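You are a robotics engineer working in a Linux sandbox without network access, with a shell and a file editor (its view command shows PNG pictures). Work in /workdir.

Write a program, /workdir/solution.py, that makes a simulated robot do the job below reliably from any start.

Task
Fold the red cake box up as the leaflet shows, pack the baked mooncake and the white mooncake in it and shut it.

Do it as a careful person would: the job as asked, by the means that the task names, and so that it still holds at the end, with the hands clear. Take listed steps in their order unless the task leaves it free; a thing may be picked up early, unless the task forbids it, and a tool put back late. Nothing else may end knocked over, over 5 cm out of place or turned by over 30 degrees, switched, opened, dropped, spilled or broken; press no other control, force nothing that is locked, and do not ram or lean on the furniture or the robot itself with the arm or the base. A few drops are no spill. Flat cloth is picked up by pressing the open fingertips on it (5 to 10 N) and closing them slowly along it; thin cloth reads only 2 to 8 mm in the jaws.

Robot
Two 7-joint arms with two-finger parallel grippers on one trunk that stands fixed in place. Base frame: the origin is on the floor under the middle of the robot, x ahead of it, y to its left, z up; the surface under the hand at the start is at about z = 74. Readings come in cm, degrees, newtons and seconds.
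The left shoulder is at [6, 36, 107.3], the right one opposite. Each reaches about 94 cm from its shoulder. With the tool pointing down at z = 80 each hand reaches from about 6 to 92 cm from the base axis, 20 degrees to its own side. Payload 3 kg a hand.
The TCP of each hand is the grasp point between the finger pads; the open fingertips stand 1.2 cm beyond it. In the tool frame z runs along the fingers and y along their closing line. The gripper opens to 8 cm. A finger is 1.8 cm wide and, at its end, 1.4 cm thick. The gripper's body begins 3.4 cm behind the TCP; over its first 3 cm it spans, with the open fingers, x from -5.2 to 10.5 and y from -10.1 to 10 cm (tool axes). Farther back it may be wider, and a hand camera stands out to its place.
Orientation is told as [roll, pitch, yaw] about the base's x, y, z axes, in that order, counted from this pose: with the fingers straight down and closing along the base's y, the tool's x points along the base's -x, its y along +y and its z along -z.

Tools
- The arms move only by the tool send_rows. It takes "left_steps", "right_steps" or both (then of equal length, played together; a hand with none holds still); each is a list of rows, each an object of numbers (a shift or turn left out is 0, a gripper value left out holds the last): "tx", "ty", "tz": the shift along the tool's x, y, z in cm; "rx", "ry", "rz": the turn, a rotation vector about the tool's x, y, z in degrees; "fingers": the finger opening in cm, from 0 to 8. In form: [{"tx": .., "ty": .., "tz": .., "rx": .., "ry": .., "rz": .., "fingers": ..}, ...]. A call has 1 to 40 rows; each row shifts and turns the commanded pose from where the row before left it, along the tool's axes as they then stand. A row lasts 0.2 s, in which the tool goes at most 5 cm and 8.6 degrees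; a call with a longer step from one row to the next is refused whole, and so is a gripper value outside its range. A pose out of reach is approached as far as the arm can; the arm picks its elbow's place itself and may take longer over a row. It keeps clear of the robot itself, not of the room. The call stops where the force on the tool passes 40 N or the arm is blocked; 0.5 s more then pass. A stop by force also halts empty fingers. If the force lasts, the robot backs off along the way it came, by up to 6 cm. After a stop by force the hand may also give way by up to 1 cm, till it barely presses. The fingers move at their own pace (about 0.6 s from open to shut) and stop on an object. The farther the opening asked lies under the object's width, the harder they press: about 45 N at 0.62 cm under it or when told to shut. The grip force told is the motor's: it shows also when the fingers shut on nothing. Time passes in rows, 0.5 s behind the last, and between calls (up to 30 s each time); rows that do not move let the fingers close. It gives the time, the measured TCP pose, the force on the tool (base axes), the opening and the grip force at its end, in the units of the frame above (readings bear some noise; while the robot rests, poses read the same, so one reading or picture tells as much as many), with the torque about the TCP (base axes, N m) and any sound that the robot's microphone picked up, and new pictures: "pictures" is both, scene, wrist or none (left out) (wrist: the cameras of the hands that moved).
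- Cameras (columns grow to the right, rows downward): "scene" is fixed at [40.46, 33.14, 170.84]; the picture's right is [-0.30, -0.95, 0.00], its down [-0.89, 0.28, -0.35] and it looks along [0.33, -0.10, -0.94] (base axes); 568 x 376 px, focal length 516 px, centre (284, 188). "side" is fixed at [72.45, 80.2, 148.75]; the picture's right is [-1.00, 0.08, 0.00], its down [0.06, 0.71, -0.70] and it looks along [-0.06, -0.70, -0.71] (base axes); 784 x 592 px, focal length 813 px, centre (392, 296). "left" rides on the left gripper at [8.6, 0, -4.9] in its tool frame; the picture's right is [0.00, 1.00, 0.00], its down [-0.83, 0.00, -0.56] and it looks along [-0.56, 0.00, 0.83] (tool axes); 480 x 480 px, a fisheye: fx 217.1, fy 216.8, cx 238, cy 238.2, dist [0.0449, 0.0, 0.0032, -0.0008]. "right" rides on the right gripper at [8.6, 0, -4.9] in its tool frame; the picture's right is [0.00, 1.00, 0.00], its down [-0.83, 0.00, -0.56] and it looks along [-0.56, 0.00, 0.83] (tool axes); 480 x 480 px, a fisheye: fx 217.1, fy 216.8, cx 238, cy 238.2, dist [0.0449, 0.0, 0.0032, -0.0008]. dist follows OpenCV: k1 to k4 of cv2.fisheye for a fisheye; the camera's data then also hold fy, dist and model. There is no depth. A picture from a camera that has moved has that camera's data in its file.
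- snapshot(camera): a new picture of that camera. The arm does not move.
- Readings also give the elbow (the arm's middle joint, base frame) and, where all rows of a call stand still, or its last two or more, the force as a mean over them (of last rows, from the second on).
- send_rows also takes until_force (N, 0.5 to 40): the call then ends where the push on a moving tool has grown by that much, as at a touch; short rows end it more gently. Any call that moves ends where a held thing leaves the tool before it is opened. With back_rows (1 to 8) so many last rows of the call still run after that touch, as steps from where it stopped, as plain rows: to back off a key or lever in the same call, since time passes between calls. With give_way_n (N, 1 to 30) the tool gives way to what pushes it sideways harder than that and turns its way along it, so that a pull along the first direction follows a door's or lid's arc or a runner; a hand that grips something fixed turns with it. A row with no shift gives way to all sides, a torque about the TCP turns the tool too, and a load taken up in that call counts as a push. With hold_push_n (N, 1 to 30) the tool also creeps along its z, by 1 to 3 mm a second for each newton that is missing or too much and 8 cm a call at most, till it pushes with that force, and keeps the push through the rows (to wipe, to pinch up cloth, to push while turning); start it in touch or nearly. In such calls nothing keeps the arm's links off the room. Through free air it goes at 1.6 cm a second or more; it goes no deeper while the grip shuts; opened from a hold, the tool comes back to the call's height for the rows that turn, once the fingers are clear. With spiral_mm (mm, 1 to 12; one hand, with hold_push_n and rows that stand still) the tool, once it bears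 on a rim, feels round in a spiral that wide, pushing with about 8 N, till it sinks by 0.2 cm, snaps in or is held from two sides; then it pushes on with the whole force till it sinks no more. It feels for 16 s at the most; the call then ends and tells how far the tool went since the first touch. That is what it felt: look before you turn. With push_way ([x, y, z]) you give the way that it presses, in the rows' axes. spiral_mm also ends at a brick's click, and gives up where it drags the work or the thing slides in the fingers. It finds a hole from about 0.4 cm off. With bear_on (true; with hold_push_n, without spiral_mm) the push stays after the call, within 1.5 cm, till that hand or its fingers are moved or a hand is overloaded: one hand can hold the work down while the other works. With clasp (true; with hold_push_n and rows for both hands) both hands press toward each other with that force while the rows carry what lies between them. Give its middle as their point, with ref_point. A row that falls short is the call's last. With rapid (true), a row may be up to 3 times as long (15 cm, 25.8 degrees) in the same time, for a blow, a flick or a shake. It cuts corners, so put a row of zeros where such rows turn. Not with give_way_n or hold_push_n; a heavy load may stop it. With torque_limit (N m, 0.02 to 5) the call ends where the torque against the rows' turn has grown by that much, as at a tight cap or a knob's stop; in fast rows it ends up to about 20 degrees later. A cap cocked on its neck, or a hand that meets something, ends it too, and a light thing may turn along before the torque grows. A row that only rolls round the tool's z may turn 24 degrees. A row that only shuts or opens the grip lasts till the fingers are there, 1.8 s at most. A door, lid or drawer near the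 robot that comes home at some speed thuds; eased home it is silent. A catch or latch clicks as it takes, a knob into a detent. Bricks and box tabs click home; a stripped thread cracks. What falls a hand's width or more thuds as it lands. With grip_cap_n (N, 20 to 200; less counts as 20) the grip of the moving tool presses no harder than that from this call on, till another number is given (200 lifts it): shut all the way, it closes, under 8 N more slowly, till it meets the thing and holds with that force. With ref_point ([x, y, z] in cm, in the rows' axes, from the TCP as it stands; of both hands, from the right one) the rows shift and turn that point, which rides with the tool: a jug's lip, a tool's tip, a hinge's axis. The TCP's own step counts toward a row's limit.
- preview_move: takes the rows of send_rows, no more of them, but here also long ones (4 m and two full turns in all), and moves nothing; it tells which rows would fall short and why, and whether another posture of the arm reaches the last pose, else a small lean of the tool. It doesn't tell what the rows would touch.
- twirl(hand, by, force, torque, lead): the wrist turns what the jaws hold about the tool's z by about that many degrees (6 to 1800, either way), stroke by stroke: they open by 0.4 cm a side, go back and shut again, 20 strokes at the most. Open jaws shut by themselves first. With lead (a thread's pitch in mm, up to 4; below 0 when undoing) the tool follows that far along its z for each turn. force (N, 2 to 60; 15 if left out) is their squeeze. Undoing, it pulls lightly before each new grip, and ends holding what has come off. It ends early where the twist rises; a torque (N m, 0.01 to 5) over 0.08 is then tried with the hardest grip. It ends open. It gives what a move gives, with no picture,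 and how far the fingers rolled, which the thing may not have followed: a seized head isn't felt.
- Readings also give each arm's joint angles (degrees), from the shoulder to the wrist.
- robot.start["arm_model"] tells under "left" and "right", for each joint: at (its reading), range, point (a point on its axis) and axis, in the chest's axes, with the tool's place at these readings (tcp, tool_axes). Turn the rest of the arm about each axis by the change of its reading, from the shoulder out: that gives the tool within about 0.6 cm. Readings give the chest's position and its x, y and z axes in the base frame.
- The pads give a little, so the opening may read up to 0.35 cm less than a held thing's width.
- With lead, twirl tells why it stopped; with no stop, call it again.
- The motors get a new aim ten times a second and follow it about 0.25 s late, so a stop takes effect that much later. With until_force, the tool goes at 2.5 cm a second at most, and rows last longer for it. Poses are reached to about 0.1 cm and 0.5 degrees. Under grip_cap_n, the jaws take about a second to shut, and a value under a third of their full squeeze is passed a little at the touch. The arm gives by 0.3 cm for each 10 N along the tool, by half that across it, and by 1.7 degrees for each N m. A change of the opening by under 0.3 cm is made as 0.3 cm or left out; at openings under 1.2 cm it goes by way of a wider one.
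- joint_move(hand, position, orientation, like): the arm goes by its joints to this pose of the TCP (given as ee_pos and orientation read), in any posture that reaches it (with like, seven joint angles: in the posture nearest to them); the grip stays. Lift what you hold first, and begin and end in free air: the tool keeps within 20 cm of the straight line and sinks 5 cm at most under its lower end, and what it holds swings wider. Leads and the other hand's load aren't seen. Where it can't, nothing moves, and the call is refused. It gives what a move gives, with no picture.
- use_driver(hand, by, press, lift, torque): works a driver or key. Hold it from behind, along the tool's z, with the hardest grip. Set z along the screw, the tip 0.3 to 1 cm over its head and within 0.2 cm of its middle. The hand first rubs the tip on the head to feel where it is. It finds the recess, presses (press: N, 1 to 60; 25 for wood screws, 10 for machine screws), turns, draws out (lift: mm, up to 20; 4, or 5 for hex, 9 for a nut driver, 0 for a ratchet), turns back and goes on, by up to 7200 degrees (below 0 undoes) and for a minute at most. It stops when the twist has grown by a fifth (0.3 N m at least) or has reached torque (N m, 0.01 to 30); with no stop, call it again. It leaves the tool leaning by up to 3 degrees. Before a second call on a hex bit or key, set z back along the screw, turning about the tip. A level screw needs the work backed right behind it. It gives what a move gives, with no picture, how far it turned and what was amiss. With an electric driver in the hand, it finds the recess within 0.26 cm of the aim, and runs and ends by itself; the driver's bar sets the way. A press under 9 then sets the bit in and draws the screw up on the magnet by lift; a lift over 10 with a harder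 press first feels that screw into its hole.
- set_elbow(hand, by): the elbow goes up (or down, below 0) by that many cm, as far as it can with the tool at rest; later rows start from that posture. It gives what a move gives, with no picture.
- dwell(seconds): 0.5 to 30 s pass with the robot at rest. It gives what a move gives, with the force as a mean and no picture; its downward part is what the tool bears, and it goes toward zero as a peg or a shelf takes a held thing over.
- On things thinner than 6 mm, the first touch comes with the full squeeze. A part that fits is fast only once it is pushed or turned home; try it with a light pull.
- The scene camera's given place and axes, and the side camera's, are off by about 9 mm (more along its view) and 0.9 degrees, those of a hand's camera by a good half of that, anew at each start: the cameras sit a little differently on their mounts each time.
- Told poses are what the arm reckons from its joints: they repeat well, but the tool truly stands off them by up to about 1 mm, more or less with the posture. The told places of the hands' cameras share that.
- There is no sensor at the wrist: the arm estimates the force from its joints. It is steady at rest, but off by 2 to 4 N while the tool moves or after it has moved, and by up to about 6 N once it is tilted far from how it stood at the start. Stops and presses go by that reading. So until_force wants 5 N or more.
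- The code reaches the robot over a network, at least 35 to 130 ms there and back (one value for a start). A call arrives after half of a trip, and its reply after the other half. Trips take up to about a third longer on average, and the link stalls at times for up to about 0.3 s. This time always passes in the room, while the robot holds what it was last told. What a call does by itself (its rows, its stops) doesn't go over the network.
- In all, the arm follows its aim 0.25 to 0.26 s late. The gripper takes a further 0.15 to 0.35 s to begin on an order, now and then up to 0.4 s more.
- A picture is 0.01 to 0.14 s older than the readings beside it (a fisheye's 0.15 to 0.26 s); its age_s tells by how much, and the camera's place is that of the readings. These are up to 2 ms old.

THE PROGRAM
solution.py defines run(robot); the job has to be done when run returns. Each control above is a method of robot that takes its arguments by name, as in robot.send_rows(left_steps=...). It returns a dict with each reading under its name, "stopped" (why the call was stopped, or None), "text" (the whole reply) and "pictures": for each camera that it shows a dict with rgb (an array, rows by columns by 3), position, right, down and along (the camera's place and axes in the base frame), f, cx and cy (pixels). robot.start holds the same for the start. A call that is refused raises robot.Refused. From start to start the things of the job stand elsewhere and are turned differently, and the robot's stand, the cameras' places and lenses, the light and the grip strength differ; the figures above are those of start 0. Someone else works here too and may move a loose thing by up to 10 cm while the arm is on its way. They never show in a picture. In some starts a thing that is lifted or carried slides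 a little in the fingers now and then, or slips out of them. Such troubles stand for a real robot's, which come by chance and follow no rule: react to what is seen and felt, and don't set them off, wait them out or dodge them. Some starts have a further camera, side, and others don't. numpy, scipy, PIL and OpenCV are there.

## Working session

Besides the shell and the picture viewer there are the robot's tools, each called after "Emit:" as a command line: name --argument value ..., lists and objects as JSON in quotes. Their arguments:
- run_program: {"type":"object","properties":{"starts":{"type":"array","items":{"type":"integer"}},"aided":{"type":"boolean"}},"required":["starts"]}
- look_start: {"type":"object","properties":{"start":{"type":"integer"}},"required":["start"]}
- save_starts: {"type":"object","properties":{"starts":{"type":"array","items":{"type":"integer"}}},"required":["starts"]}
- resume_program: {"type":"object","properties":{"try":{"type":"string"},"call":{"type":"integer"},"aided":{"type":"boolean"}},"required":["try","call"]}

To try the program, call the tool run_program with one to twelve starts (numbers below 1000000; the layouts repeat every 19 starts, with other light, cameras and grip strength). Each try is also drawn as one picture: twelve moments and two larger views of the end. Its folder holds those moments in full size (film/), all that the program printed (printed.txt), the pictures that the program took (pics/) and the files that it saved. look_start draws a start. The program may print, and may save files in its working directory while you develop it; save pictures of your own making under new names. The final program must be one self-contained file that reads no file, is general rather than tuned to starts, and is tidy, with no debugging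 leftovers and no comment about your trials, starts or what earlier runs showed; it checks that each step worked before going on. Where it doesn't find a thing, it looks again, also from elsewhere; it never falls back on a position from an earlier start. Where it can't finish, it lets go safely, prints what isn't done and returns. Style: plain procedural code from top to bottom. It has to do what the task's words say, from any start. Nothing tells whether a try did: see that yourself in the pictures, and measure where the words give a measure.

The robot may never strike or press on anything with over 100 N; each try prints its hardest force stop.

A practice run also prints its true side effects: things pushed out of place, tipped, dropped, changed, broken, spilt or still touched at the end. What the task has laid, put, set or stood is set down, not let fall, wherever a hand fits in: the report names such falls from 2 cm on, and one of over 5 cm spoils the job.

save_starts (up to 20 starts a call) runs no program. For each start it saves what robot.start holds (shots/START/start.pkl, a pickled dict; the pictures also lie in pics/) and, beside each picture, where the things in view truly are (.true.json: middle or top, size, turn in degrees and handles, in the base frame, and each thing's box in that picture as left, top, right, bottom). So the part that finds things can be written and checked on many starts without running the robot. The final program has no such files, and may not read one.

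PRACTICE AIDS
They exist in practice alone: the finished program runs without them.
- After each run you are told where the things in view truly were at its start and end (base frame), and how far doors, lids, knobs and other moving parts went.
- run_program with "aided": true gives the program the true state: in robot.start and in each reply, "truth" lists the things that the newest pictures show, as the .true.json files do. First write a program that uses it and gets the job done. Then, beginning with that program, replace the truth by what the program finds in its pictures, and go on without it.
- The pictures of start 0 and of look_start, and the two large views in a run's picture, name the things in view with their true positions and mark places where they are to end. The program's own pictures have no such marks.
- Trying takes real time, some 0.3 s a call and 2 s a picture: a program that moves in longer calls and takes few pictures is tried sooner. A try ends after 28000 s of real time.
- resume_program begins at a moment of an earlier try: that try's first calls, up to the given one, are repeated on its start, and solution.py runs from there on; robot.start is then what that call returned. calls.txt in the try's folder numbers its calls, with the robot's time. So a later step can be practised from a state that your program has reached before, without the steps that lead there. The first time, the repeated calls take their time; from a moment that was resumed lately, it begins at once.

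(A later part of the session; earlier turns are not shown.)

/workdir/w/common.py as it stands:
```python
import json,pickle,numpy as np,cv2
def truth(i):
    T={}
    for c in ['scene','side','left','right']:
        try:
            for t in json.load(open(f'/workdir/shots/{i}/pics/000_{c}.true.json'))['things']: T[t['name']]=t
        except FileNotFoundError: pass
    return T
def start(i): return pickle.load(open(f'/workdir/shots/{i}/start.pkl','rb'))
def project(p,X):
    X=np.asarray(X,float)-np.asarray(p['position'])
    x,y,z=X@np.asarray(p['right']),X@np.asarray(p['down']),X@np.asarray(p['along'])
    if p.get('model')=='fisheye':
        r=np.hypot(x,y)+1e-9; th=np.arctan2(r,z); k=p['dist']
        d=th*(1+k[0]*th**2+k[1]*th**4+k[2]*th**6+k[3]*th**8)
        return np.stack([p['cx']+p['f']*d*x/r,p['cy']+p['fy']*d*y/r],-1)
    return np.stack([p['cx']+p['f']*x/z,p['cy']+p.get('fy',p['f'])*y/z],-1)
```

View /workdir/w/v.png

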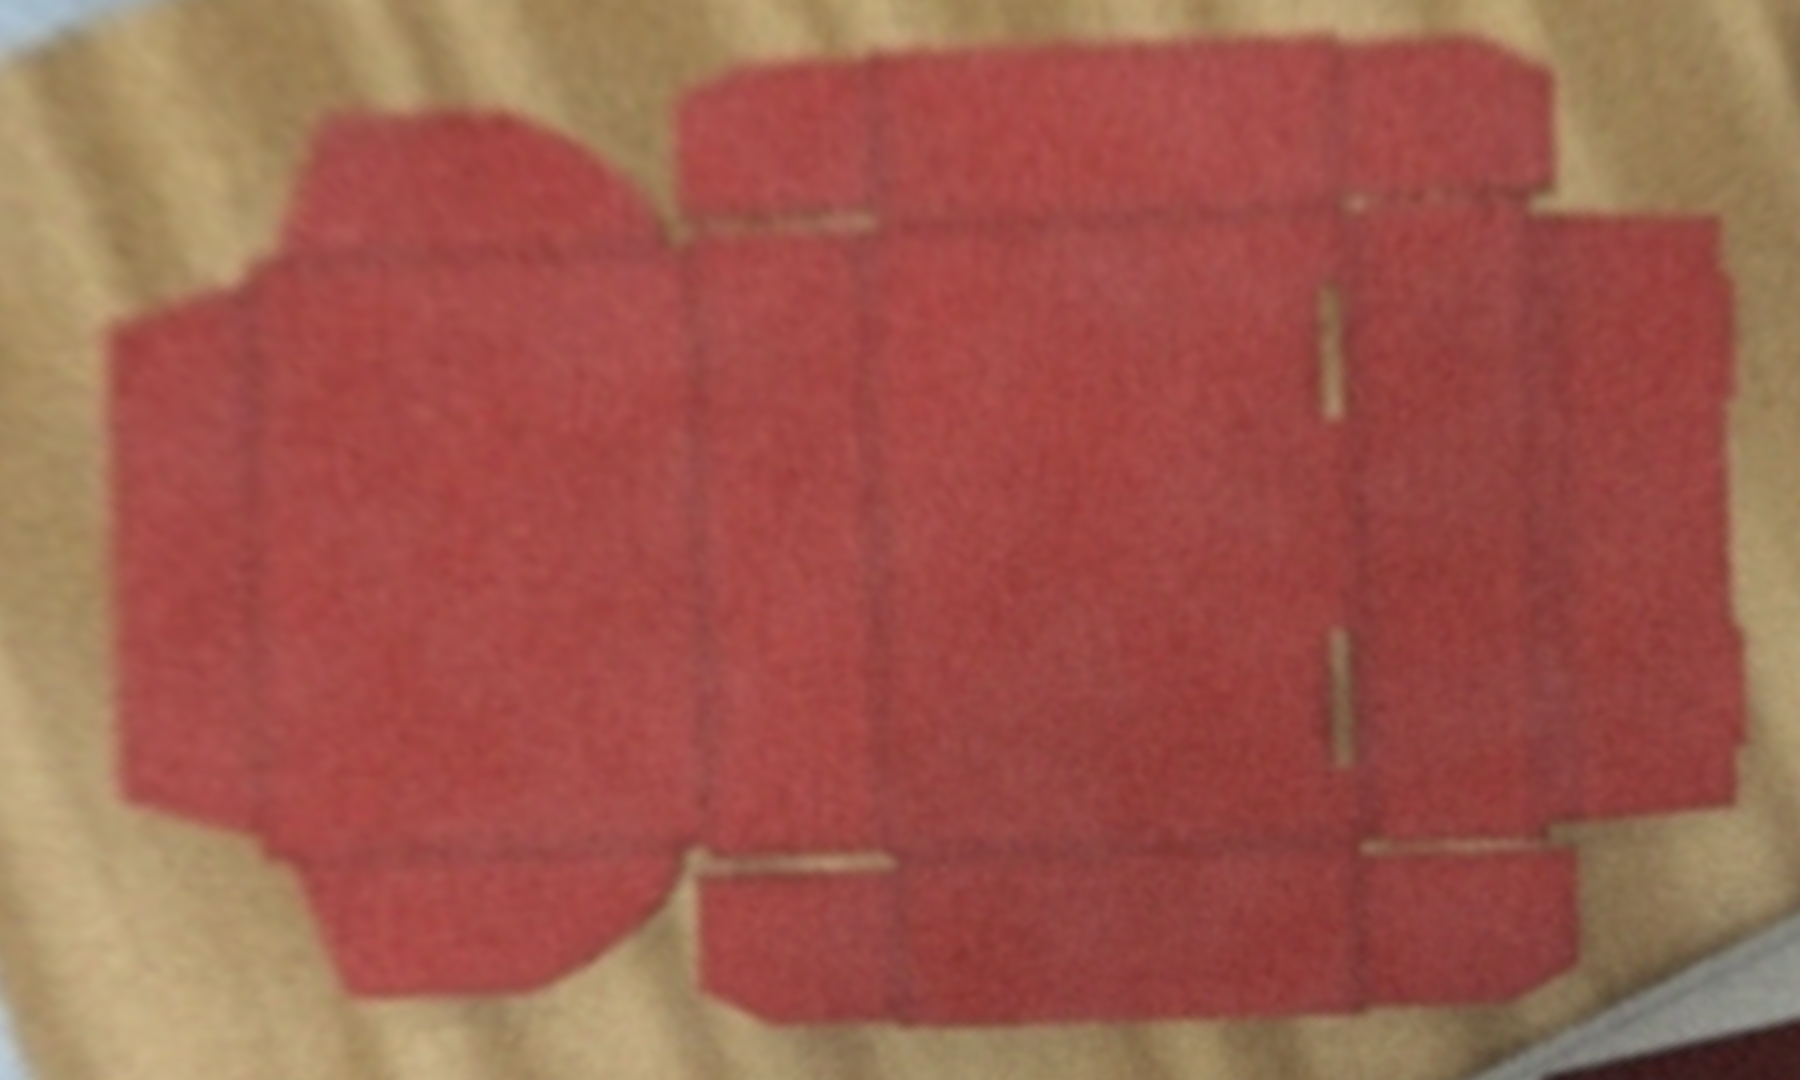

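```bash
cd /workdir; mkdir -p s; cat > s/a_head.py <<'E'
"""Folds the red cake box as its leaflet shows, packs the two mooncakes and shuts the lid.

Lengths are in cm and angles in degrees. The box's own frame has its origin in the middle of the floor panel,
u toward the front wall and v across. Flat panels get their first lift where they overhang the table's left edge.
"""
import cv2
import numpy as np
from scipy.optimize import least_squares
from scipy.spatial.transform import Rotation as Rot

Z = np.array([0.0, 0.0, 1.0])
DOWN = np.diag([-1.0, 1.0, -1.0])
HANDS = ('left', 'right')
SIGN = {'left': 1, 'right': -1}
OTHER = {'left': 'right', 'right': 'left'}
TIP, FINGER_HALF, FINGER_THICK = 1.2, 0.87, 1.4
BODY_CORNER = np.array([-5.1, 0.0, -4.55])
STIFFNESS = 33.0

CARD, FLOOR_U, FLOOR_V, WALL, LID, SKIRT = 0.3, 6.65, 8.65, 4.82, 12.29, 3.95
EAR_U, WING_U, WING_V, FLAP_U = 6.32, -19.0, 8.2, -23.75
CAKE_RADIUS, CAKE_HEIGHT, BOARD = 2.7, 2.6, 0.8


def both_sides(half):
    return half + [(a, -b) for a, b in reversed(half)]


# Each panel: its parent, a point on its crease, the way it points when flat, and its outline on the flat blank.
PANELS = {
    'floor': (None, (0, 0), (1, 0), both_sides([(-6.65, 8.65), (6.65, 8.65)])),
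    'front': ('floor', (6.65, 0), (1, 0), both_sides([(6.65, 8.65), (11.46, 8.65)])),
    'top': ('front', (11.46, 0), (1, 0), both_sides([(11.46, 8.3), (12.16, 8.3)])),
    'inner': ('top', (12.16, 0), (1, 0), both_sides([(12.16, 8.3), (16.7, 8.15), (16.7, 6.4), (16.95, 6.4),
                                                     (16.95, 3.2), (16.7, 3.2)])),
    'back': ('floor', (-6.65, 0), (-1, 0), both_sides([(-6.65, 8.5), (-11.46, 8.5)])),
    'lid': ('back', (-11.46, 0), (-1, 0), both_sides([(-11.46, 8.2), (-23.75, 8.2)])),
    'flap': ('lid', (-23.75, 0), (-1, 0), both_sides([(-23.75, 7.7), (-27.7, 6.6)])),
}
for sign in (1, -1):
    for name, parent, crease, way, shape in (
            ('side', 'floor', (0, 8.65), (0, 1), [(-6.32, 8.65), (-6.32, 13.47), (6.32, 13.47), (6.32, 8.65)]),
            ('front ear', ('side', sign), (6.32, 0), (1, 0),
             [(6.32, 8.95), (6.32, 13.3), (10.3, 13.3), (12.2, 12.3), (12.2, 8.95)]),
            ('back ear', ('side', sign), (-6.32, 0), (-1, 0),
             [(-6.32, 8.95), (-6.32, 13.3), (-10.0, 13.3), (-11.7, 12.4), (-11.7, 8.95)]),
            ('wing', 'lid', (0, 8.2), (0, 1),
             [(-23.0, 8.2), (-21.6, 12.15), (-16.6, 12.15), (-14.6, 11.2), (-13.0, 9.8), (-11.9, 8.2)])):
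        mirror = np.array([1, sign])
        PANELS[name, sign] = parent, crease * mirror, way * mirror, shape * mirror

S = {}


class Trouble(Exception):
    pass


def unit(v):
    v = np.asarray(v, float)
    return v / np.linalg.norm(v)


def sin(deg):
    return np.sin(np.radians(deg))


def cos(deg):
    return np.cos(np.radians(deg))


def heading(deg):
    return np.array([cos(deg), sin(deg), 0.0])


def bearing(v):
    return np.degrees(np.arctan2(v[1], v[0]))


def wrap(deg):
    return (deg + 180) % 360 - 180


def rot(axis, deg):
    return Rot.from_rotvec(unit(axis) * np.radians(deg)).as_matrix()


def sweep(first, last, step):
    """Evenly spaced values after the first, up to the last."""
    return np.linspace(first, last, int(np.ceil(abs(last - first) / step)) + 1)[1:]
E
cat > s/b_see.py <<'E'


# ---------------------------------------------------------------- seeing

def eye(view, mount=None):
    """The camera's place and axes, put right by the shift and turn that were found for its mount."""
    mount = S['mounts'].get(view['camera'], np.zeros(6)) if mount is None else mount
    axes = np.column_stack([view['right'], view['down'], view['along']])
    return view['position'] + axes @ mount[:3], axes @ Rot.from_rotvec(np.radians(mount[3:])).as_matrix()


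def colours(view, places, height=0.0):
    """What the picture shows at a grid of places (x, y) at that height over the table. Black where it shows none."""
    origin, axes = eye(view)
    x, y, z = np.moveaxis((np.insert(places, 2, S['table'] + height, axis=-1) - origin) @ axes, -1, 0)
    radius = np.hypot(x, y) + 1e-9
    angle = np.arctan2(radius, z)
    if view.get('model') == 'fisheye':
        scale = angle * np.polyval([*view['dist'][::-1], 1], angle ** 2) / radius
        seen = angle < np.radians(60)
    else:
        scale, seen = 1 / np.maximum(z, 1e-6), z > 0
    column = np.where(seen, view['cx'] + view['f'] * scale * x, -9)
    row = view['cy'] + view.get('fy', view['f']) * scale * y
    picture = cv2.GaussianBlur(np.float32(view['rgb']), (0, 0), 0.7)
    return cv2.remap(picture, np.float32(column), np.float32(row), cv2.INTER_LINEAR)


def grid(middle, half, step):
    ticks = np.arange(-half, half, step)
    return np.stack(np.meshgrid(middle[0] + ticks, middle[1] + ticks), -1)


def is_red(rgb):
    r, g, b = np.moveaxis(rgb, -1, 0)
    return (r > 25) & (g < 0.6 * r) & (b > 0.68 * g)


def is_wood(rgb):
    r, g, b = np.moveaxis(rgb, -1, 0)
    return (g > 0.65 * r) & (b < 0.78 * g) & (g < r) & (r > 50)


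def rim(shape):
    """Points all round an outline, and the way it runs at each."""
    corners = np.insert(np.asarray(shape, float), 2, CARD / 2, axis=1)
    points, runs = [], []
    for a, b in zip(corners, np.roll(corners, -1, 0)):
        n = max(1, round(np.linalg.norm(b - a) / 0.4))
        points += [a + (b - a) * (i + 0.5) / n for i in range(n)]
        runs += [unit(b - a)] * n
    return corners, np.array(points), np.array(runs)


RIMS = {name: rim(panel[3]) for name, panel in PANELS.items()}


def model(state):
    """The box as it stands in this state: each panel's corners, and points on all rims with their runs and faces."""
    frames, corners, points, runs, faces = {}, [], [], [], []
    for name, (parent, crease, way, _) in PANELS.items():
        if parent is None:
            R, t = rot(Z, state['yaw']), np.array([state['x'], state['y'], S['table']])
        else:
            pivot, turn = np.array([*crease, CARD / 2]), rot(np.cross([*way, 0], Z), state[name])
            R, t = frames[parent]
            R, t = R @ turn, t + R @ (pivot - turn @ pivot)
        frames[name] = R, t
        corners.append(RIMS[name][0] @ R.T + t)
        points.append(RIMS[name][1] @ R.T + t)
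        runs.append(RIMS[name][2] @ R.T)
        faces.append(np.tile(R[:, 2], (len(points[-1]), 1)))
    return corners, np.vstack(points), np.vstack(runs), np.vstack(faces)


def shadow(origin, points):
    """Where the lines of sight through these points meet the table's plane."""
    return origin[:2] + (points[:, :2] - origin[:2]) * ((origin[2] - S['table']) / (origin[2] - points[:, 2:]))


def silhouette(origin, corners, places):
    """The box's shadow from that eye, drawn on a grid of places."""
    mask = np.zeros(places.shape[:2], np.uint8)
    step = places[0, 1, 0] - places[0, 0, 0]
    for panel in corners:
        polygon = np.int32((shadow(origin, panel) - places[0, 0]) / step * 16)
        cv2.fillPoly(mask, [polygon], 1, shift=4)
        cv2.polylines(mask, [polygon], True, 1, max(1, round(0.2 / step)), shift=4)
    return mask


def edge_marks(view, state, reach):
    """Looks across the model's silhouette for the edge of the red card, as far as reach to each side."""
    origin, axes = eye(view)
    corners, points, runs, faces = model(state)
    flat = shadow(origin, points)
    normals = (shadow(origin, points + 0.1 * runs) - flat) @ [[0, 1], [-1, 0]]
    normals /= np.linalg.norm(normals, axis=1, keepdims=True) + 1e-9
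    places = grid(flat.mean(0), 40, 0.1)
    mask = silhouette(origin, corners, places)

    def covered(shift):
        cell = np.clip(np.int32(np.round((flat + shift * normals - places[0, 0]) / 0.1)), 0, len(mask) - 1)
        return mask[cell[:, 1], cell[:, 0]] > 0

    outward = (covered(-0.35) & covered(-0.7) & ~covered(0.35) & ~covered(0.7)).astype(float)
    outward -= covered(0.35) & covered(0.7) & ~covered(-0.35) & ~covered(-0.7)
    index = np.flatnonzero(outward)
    flat, normals = flat[index], normals[index] * outward[index, None]
    thickness = np.abs(np.sum((shadow(origin, points[index] + CARD / 2 * faces[index]) - flat) * normals, 1))
    offsets = np.arange(-reach - 0.5, reach + 0.51, 0.1)
    rgb = colours(view, flat[:, None] + (thickness[:, None] + offsets)[..., None] * normals[:, None])
    redness, red = rgb @ [1, -2, 1], is_red(rgb)
    fall = (redness[:, :-2] - redness[:, 2:])[:, 3:-3]
    score = (fall * (red[:, :-8] & ~red[:, 8:] & (rgb[:, 8:].sum(-1) > 0)))[:, 1:-1]
    best = np.argmax(score, 1) + 1
    a, b, c = (fall[np.arange(len(fall)), best + k] for k in (-1, 0, 1))
    found = offsets[best + 4] + 0.1 * np.clip((c - a) / np.maximum(4 * b - 2 * a - 2 * c, 1e-6), -1, 1)
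    good = score.max(1) > 4
    rays = (np.insert(flat + found[:, None] * normals, 2, S['table'], axis=1) - origin) @ axes
    return index[good], normals[good], rays[good], np.sum(rgb.sum(-1).min(1) > 0)


def fit_box(views, state, free=(), cameras=(), reaches=(1.5, 0.8, 0.4, 0.4)):
    """Fits the box's place, the named creases and the named cameras' mounts to the pictures.

    Gives the new state and the share of the silhouette that agrees with it in the worst picture."""
    keys = ['x', 'y', 'yaw', *free]
    expected = np.array([state[k] for k in free])

    def unpack(values):
        mounts = dict(zip(cameras, values[len(keys):].reshape(-1, 6)))
        return {**state, **dict(zip(keys, values))}, mounts

    def misses(values):
        guess, mounts = unpack(values)
        points, result = model(guess)[1], []
        for view, (index, normals, rays, _) in zip(views, marks):
            origin, axes = eye(view, mounts.get(view['camera']))
            result.append(np.sum((shadow(origin, points[index]) - shadow(origin, origin + rays @ axes.T)) * normals, 1))
        return result

    def errors(values):
        return np.concatenate(misses(values) + [0.004 * (values[3:len(keys)] - expected), 0.05 * values[len(keys):]])

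    values = np.concatenate([[state[k] for k in keys]] + [S['mounts'].get(c, np.zeros(6)) for c in cameras])
    for reach in reaches:
        marks = [edge_marks(view, state, reach) for view in views]
        values = least_squares(errors, values, loss='cauchy', f_scale=reach / 4, x_scale='jac', max_nfev=15).x
        state, mounts = unpack(values)
        S['mounts'].update(mounts)
    return state, min(np.sum(np.abs(m) < 0.2) / max(mark[3], 60) for m, mark in zip(misses(values), marks))


def search_box(view, state, middle):
    """The place and turn in which the box, folded as in this state, best covers a red patch of the picture."""
    origin = eye(view)[0]
    places = grid(middle, 55, 0.5)
    red = cv2.morphologyEx(np.uint8(is_red(colours(view, places))), cv2.MORPH_OPEN, np.ones((3, 3)))
    count, labels, stats, _ = cv2.connectedComponentsWithStats(red)
    best = 0, state
    for label in [k for k in range(1, count) if 120 < stats[k, cv2.CC_STAT_AREA] / 4 < 1600]:
        patch = labels == label
        centre = places[patch].mean(0)
        for yaw in range(-180, 180, 5):
            guess = {**state, 'x': centre[0], 'y': centre[1], 'yaw': yaw}
            for _ in range(3):
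                mask = silhouette(origin, model(guess)[0], places) > 0
                overlap = np.sum(mask & patch) / np.sum(mask | patch)
                best = max(best, (overlap, dict(guess)), key=lambda pair: pair[0])
                if mask.any():
                    guess['x'], guess['y'] = [guess['x'], guess['y']] + centre - places[mask].mean(0)
    return best
E
cat > w/vt.py <<'E'
import sys,glob,json,time; sys.path.insert(0,'/workdir/w')
from common import truth,start
for f in ('a_head','b_see'): exec(open(f'/workdir/s/{f}.py').read())
np.set_printoptions(precision=2,suppress=True,linewidth=200)
def load(f):
    p=json.load(open(f[:-3]+'json')); p={k:(np.array(x) if isinstance(x,list) else x) for k,x in p.items()}
    p['rgb']=cv2.imread(f)[:,:,::-1].copy(); p['camera']=f.split('_')[-1][:-4]; return p
FLAT={**{k:0.0 for k in PANELS},'x':0,'y':0,'yaw':0}
S.update(table=74.0,mounts={})
E
cat > w/t2.py <<'E'
exec(open('/workdir/w/vt.py').read())
import pickle
out={}
for i in range(10):
    S['mounts']={}
    fs=sorted(f for f in glob.glob(f'/workdir/runs/042_start{i}/pics/*.png') if '000_' not in f and 'scene' not in f)
    V=[load(f) for f in fs]; t=time.time()
    o,s=search_box(V[0],FLAT,(55,0)); t1=time.time()-t
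    s,q=fit_box(V,s,cameras=HANDS,reaches=(2,1.5,0.8,0.4,0.4))
    b=truth(i)['red cake box']
    print(i,'%.2f %.2f'%(o,q),np.array([s['x']-b['centre'][0],s['y']-b['centre'][1],wrap(s['yaw']-b['yaw']+90)]),S['mounts']['left'],S['mounts']['right'],'%.1f %.1f'%(t1,time.time()-t))
    out[i]=(s,dict(S['mounts']))
pickle.dump(out,open('/workdir/w/cal.pkl','wb'))
E
python w/t2.py
```

```text
0 0.92 0.95 [-0.13  0.17  0.87] [-0.23 -0.13 -0.5  -0.56  0.09 -0.34] [ 0.46 -0.42  0.62 -0.01  0.49 -0.71] 0.4 2.6
1 0.93 0.95 [-0.09  0.04  1.08] [-0.69  0.56  0.09  0.05  1.11 -0.42] [-0.39 -0.14  0.98 -0.07  0.98 -0.99] 0.4 2.2
2 0.95 0.92 [ 0.19 -0.24 -0.37] [ 0.33 -0.17  0.06 -0.02 -0.1   0.49] [ 0.24  0.22 -0.85  0.34  0.18  0.99] 0.4 2.3
3 0.95 0.88 [-1.6   1.83 29.11] [ -5.92   1.7    0.8   -0.23  16.12 -24.42] [ -5.82   1.83   0.79  -0.3   16.15 -24.15] 0.4 2.7
4 0.96 0.77 [ -0.31  -0.75 -10.33] [ 2.8   0.    0.39 -0.09 -5.41  9.27] [ 2.94  0.53  0.89 -0.39 -6.15  9.73] 0.4 2.5
5 0.94 0.91 [-0.22 -0.64 -8.22] [ 1.77  0.68  0.19  0.29 -4.13  6.99] [ 1.77 -0.74 -1.44 -0.09 -4.2   6.8 ] 0.4 2.4
6 0.94 0.94 [ -0.07   1.38 -14.51] [ 3.2   0.17  1.2   0.01 -8.09 12.27] [ 3.48  0.13 -0.07 -0.72 -8.14 12.47] 0.4 2.4
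7 0.91 0.93 [ -1.02  -2.24 -29.08] [  5.76   1.48   0.27  -0.72 -16.05  23.55] [  6.48   1.72   0.93   0.13 -15.85  24.05] 0.4 2.3
8 0.95 0.96 [ 0.19 -0.28 -3.21] [ 1.26 -0.79  0.35  0.41 -1.77  2.84] [ 0.65  0.45 -0.13 -0.2  -2.05  2.78] 0.4 2.4
9 0.95 0.94 [-0.79  1.55 20.76] [ -4.13   0.53   0.32  -0.61  11.43 -16.88] [ -4.79   1.39  -0.1    0.64  11.05 -17.43] 0.4 1.8
```

```bash
cd /workdir; sed -i "s/if '000_' not in f and 'scene' not in f)/if 'scene' not in f and 'side' not in f and '000_right' not in f)/; s/search_box(V\[0\]/search_box(V[1]/" w/t2.py; sed -i 's/0.05 \* values\[len(keys):\]/0.1 * values[len(keys):]/' s/b_see.py; python w/t2.py; cat > w/t3.py <<'E'
exec(open('/workdir/w/vt.py').read())
import pickle
cal=pickle.load(open('/workdir/w/cal.pkl','rb'))
k=36; acc=0; n=0
U,W=np.meshgrid(np.arange(-30*k,20*k)/k,np.arange(15*k,-15*k,-1)/k)
for i in range(10):
    s,S['mounts']=cal[i]
    fs=sorted(f for f in glob.glob(f'/workdir/runs/042_start{i}/pics/*.png') if '000_' not in f and 'scene' not in f)
    u=heading(s['yaw'])[:2]; v=heading(s['yaw']+90)[:2]
    for f in fs:
        V=load(f); a=colours(V,np.array([s['x'],s['y']])+U[...,None]*u+W[...,None]*v,0.3); 
        acc=acc+a; n+=1
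a=acc/n; pickle.dump(a,open('/workdir/w/avg.pkl','wb'))
im=np.uint8(np.clip((a-40)*1.6,0,255))[:,:,::-1].copy()
for name,p in PANELS.items():
    P=np.array(p[3]); cv2.polylines(im,[np.int32(np.c_[(P[:,0]+30)*k,(15-P[:,1])*k]*16)],True,(255,255,0),1,cv2.LINE_AA,4)
cv2.imwrite('/workdir/w/v.png',im)
E
python w/t3.py
```

```text
0 0.92 0.59 [-0.06  0.03 -0.09] [ 0.11 -0.3  -0.52 -0.78 -0.56  0.36] [ 0.63 -0.45  0.62 -0.05 -0.01  0.12] 0.4 2.0
1 0.93 0.95 [-0.16 -0.05 -0.16] [-0.32  0.61  0.09  0.12  0.29  0.54] [-0.14 -0.13  0.98 -0.05  0.3   0.05] 0.4 1.5
2 0.95 0.70 [ 0.22 -0.07  0.65] [ 0.26 -0.24  0.   -0.11  0.18 -0.35] [-0.1   0.19 -0.85  0.29  0.87  0.18] 0.4 1.4
3 0.95 0.81 [ 0.09 -0.1  -0.4 ] [ 0.08  0.43 -0.05 -0.14 -0.43  0.  ] [-0.1   0.59 -0.05 -0.28 -0.13  0.48] 0.3 1.2
4 0.96 0.71 [0.07 0.15 0.59] [ 0.76 -0.29  0.2  -0.1   0.27  0.02] [ 0.66  0.21  0.7  -0.42  0.04  0.7 ] 0.3 1.3
5 0.94 0.90 [ 0.07 -0.02 -0.4 ] [ 0.33  0.69  0.13  0.49 -0.01  0.36] [-0.12 -0.86 -1.5  -0.11  0.16  0.33] 0.3 1.3
6 0.94 0.79 [0.02 0.07 0.25] [ 0.29 -0.29  0.95 -0.18  0.02 -0.04] [ 0.19 -0.46 -0.38 -0.92  0.26  0.32] 0.4 1.5
7 0.91 0.91 [-0.03 -0.01 -0.52] [-0.07  0.4  -0.48 -0.62 -0.11 -0.14] [ 0.69  0.19 -0.1   0.16  0.07  0.39] 0.5 1.7
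8 0.95 0.94 [ 0.06 -0.02  0.14] [ 0.67 -0.86  0.33  0.34 -0.08 -0.05] [-0.08  0.39 -0.16 -0.28 -0.16  0.07] 0.5 1.7
9 0.95 0.87 [-0.04 -0.08  0.03] [ 0.5   0.13 -0.01 -0.39 -0.46  0.13] [-0.5   0.57 -0.66  0.64 -0.38 -0.15] 0.5 1.7
```

View /workdir/w/v.png

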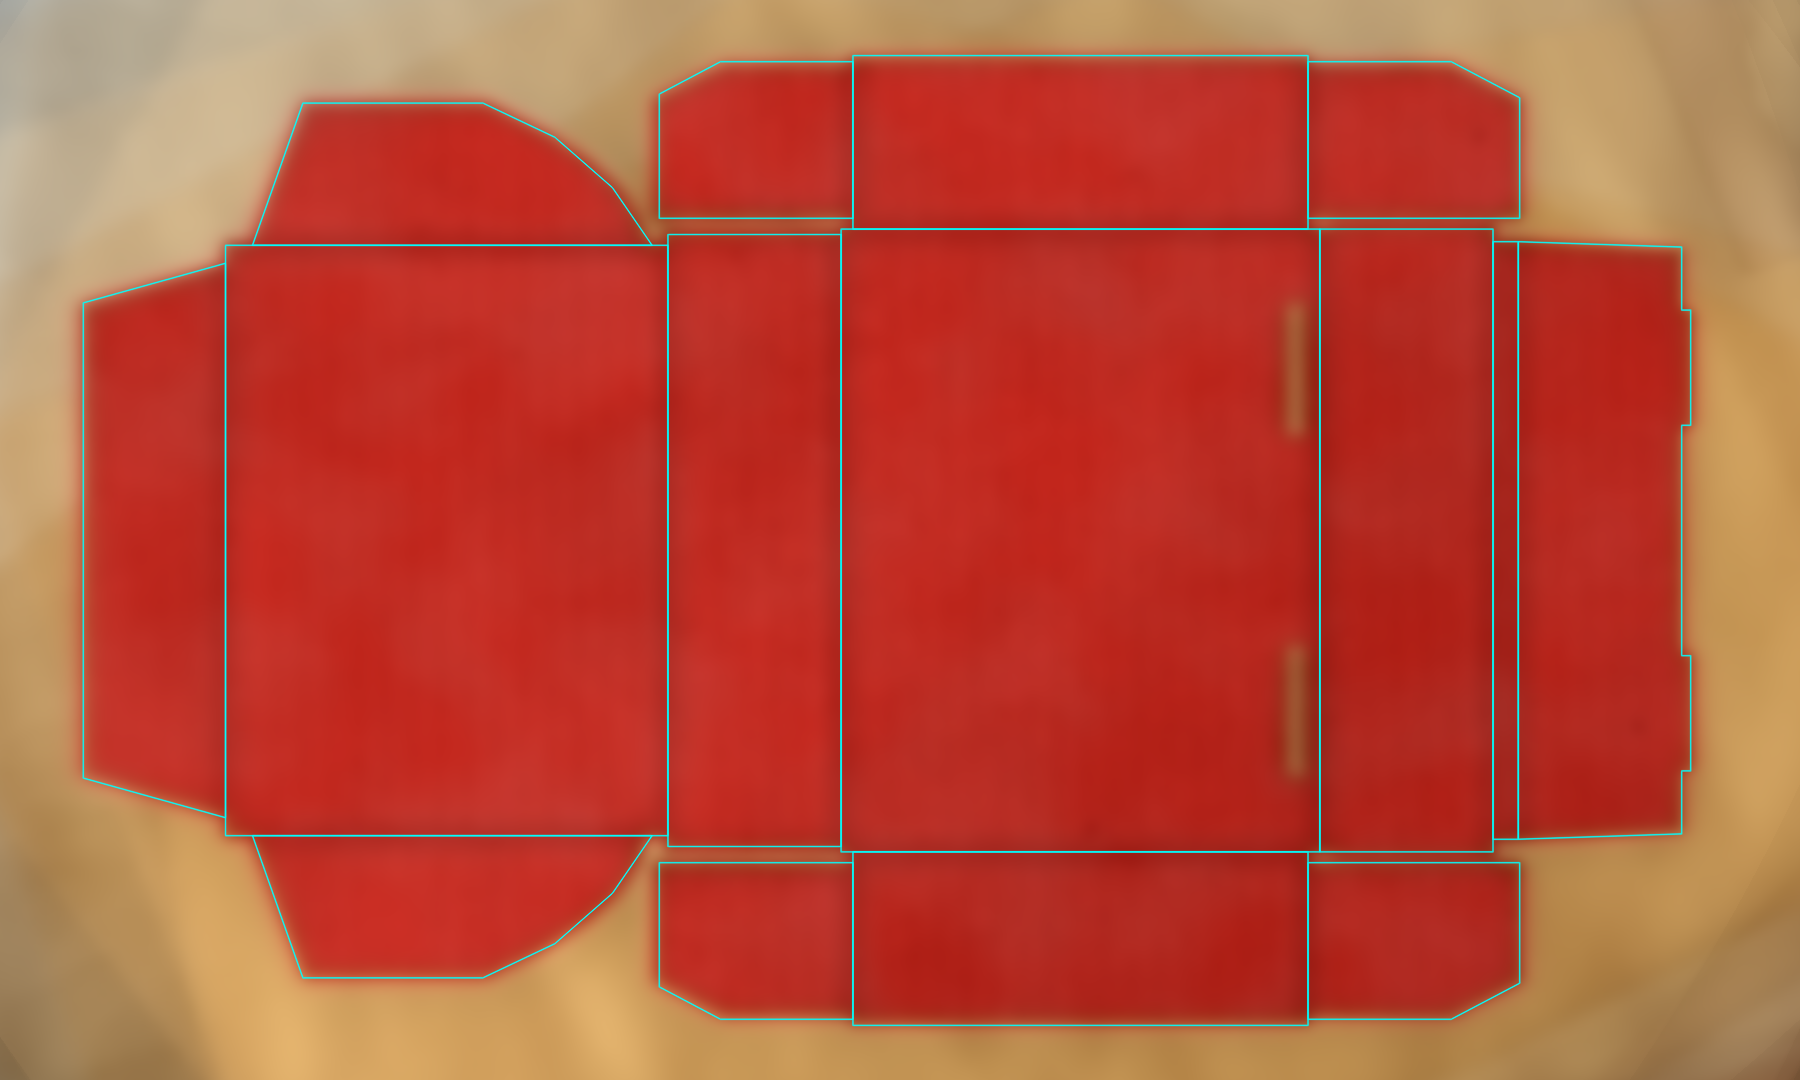

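```bash
cd /workdir; cat > w/t4.py <<'E'
exec(open('/workdir/w/vt.py').read())
import pickle,collections
cal=pickle.load(open('/workdir/w/cal.pkl','rb'))
acc=collections.defaultdict(list)
P0=model(FLAT)[1]
for i in range(10):
    s,S['mounts']=cal[i]
    fs=sorted(f for f in glob.glob(f'/workdir/runs/042_start{i}/pics/*.png') if '000_' not in f and 'scene' not in f)
    for f in fs:
        V=load(f); idx,n,rays,_=edge_marks(V,s,0.5); o,A=eye(V)
        r=np.sum((shadow(o,o+rays@A.T)-shadow(o,model(s)[1][idx]))*n,1)
        for j,x in zip(idx,r): acc[(round(P0[j,0],1),round(abs(P0[j,1]),1))].append(x)
print(' '.join('%.1f,%.1f:%+.0f'%(*k,100*np.median(v)) for k,v in sorted(acc.items())[::2] if len(v)>20))
E
python w/t4.py
```

```text
-27.7,0.0:+3 -27.7,0.8:+3 -27.7,1.6:+3 -27.7,2.4:+4 -27.7,3.2:+4 -27.7,4.0:+3 -27.7,4.8:+4 -27.7,5.6:+5 -27.7,6.4:+1 -27.1,6.8:-3 -26.3,7.0:-2 -25.5,7.2:-1 -24.7,7.4:-0 -23.9,7.6:+10 -23.6,8.2:+6 -22.9,8.4:+17 -22.6,9.2:+8 -22.4,10.0:+4 -22.1,10.8:+1 -21.8,11.6:-3 -21.4,12.2:+1 -20.6,12.2:+3 -19.7,12.2:+3 -18.9,12.2:+2 -18.1,12.2:+3 -17.2,12.2:+2 -16.4,12.1:+2 -15.8,11.8:+2 -15.1,11.4:-1 -14.4,11.1:-3 -13.8,10.5:+7 -13.2,9.9:+7 -12.7,9.3:+4 -12.0,8.4:-14 -11.7,9.5:+10 -11.7,10.3:+14 -11.7,11.1:+16 -11.7,11.8:+16 -11.5,12.5:-8 -10.8,12.8:-8 -10.2,13.2:-11 -9.4,13.3:-7 -8.6,13.3:-6 -7.8,13.3:-7 -6.9,13.3:-7 -6.1,13.5:-7 -5.3,13.5:-4 -4.5,13.5:-5 -3.8,13.5:-4 -3.0,13.5:-5 -2.2,13.5:-4 -1.4,13.5:-5 -0.6,13.5:-4 0.2,13.5:-3 1.0,13.5:-5 1.8,13.5:-4 2.6,13.5:-4 3.4,13.5:-4 4.1,13.5:-3 4.9,13.5:-4 5.7,13.5:-5 6.5,13.3:-1 7.3,13.3:-7 8.1,13.3:-5 8.9,13.3:-7 9.7,13.3:-6 10.5,13.2:-8 11.2,12.8:-3 11.6,12.6:-3 12.2,9.2:+6 12.2,10.0:+8 12.2,10.8:+8 12.2,11.7:+8 12.4,8.3:+0 13.2,8.3:+1 14.0,8.2:-1 14.8,8.2:-3 15.7,8.2:-6 16.5,8.2:-6 16.7,0.6:+2 16.7,1.4:+0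 16.7,2.2:+0 16.7,3.0:+9 16.7,7.1:+1 16.7,7.9:+0 17.0,3.8:+4 17.0,4.6:+5 17.0,5.4:+5 17.0,6.2:+1
```

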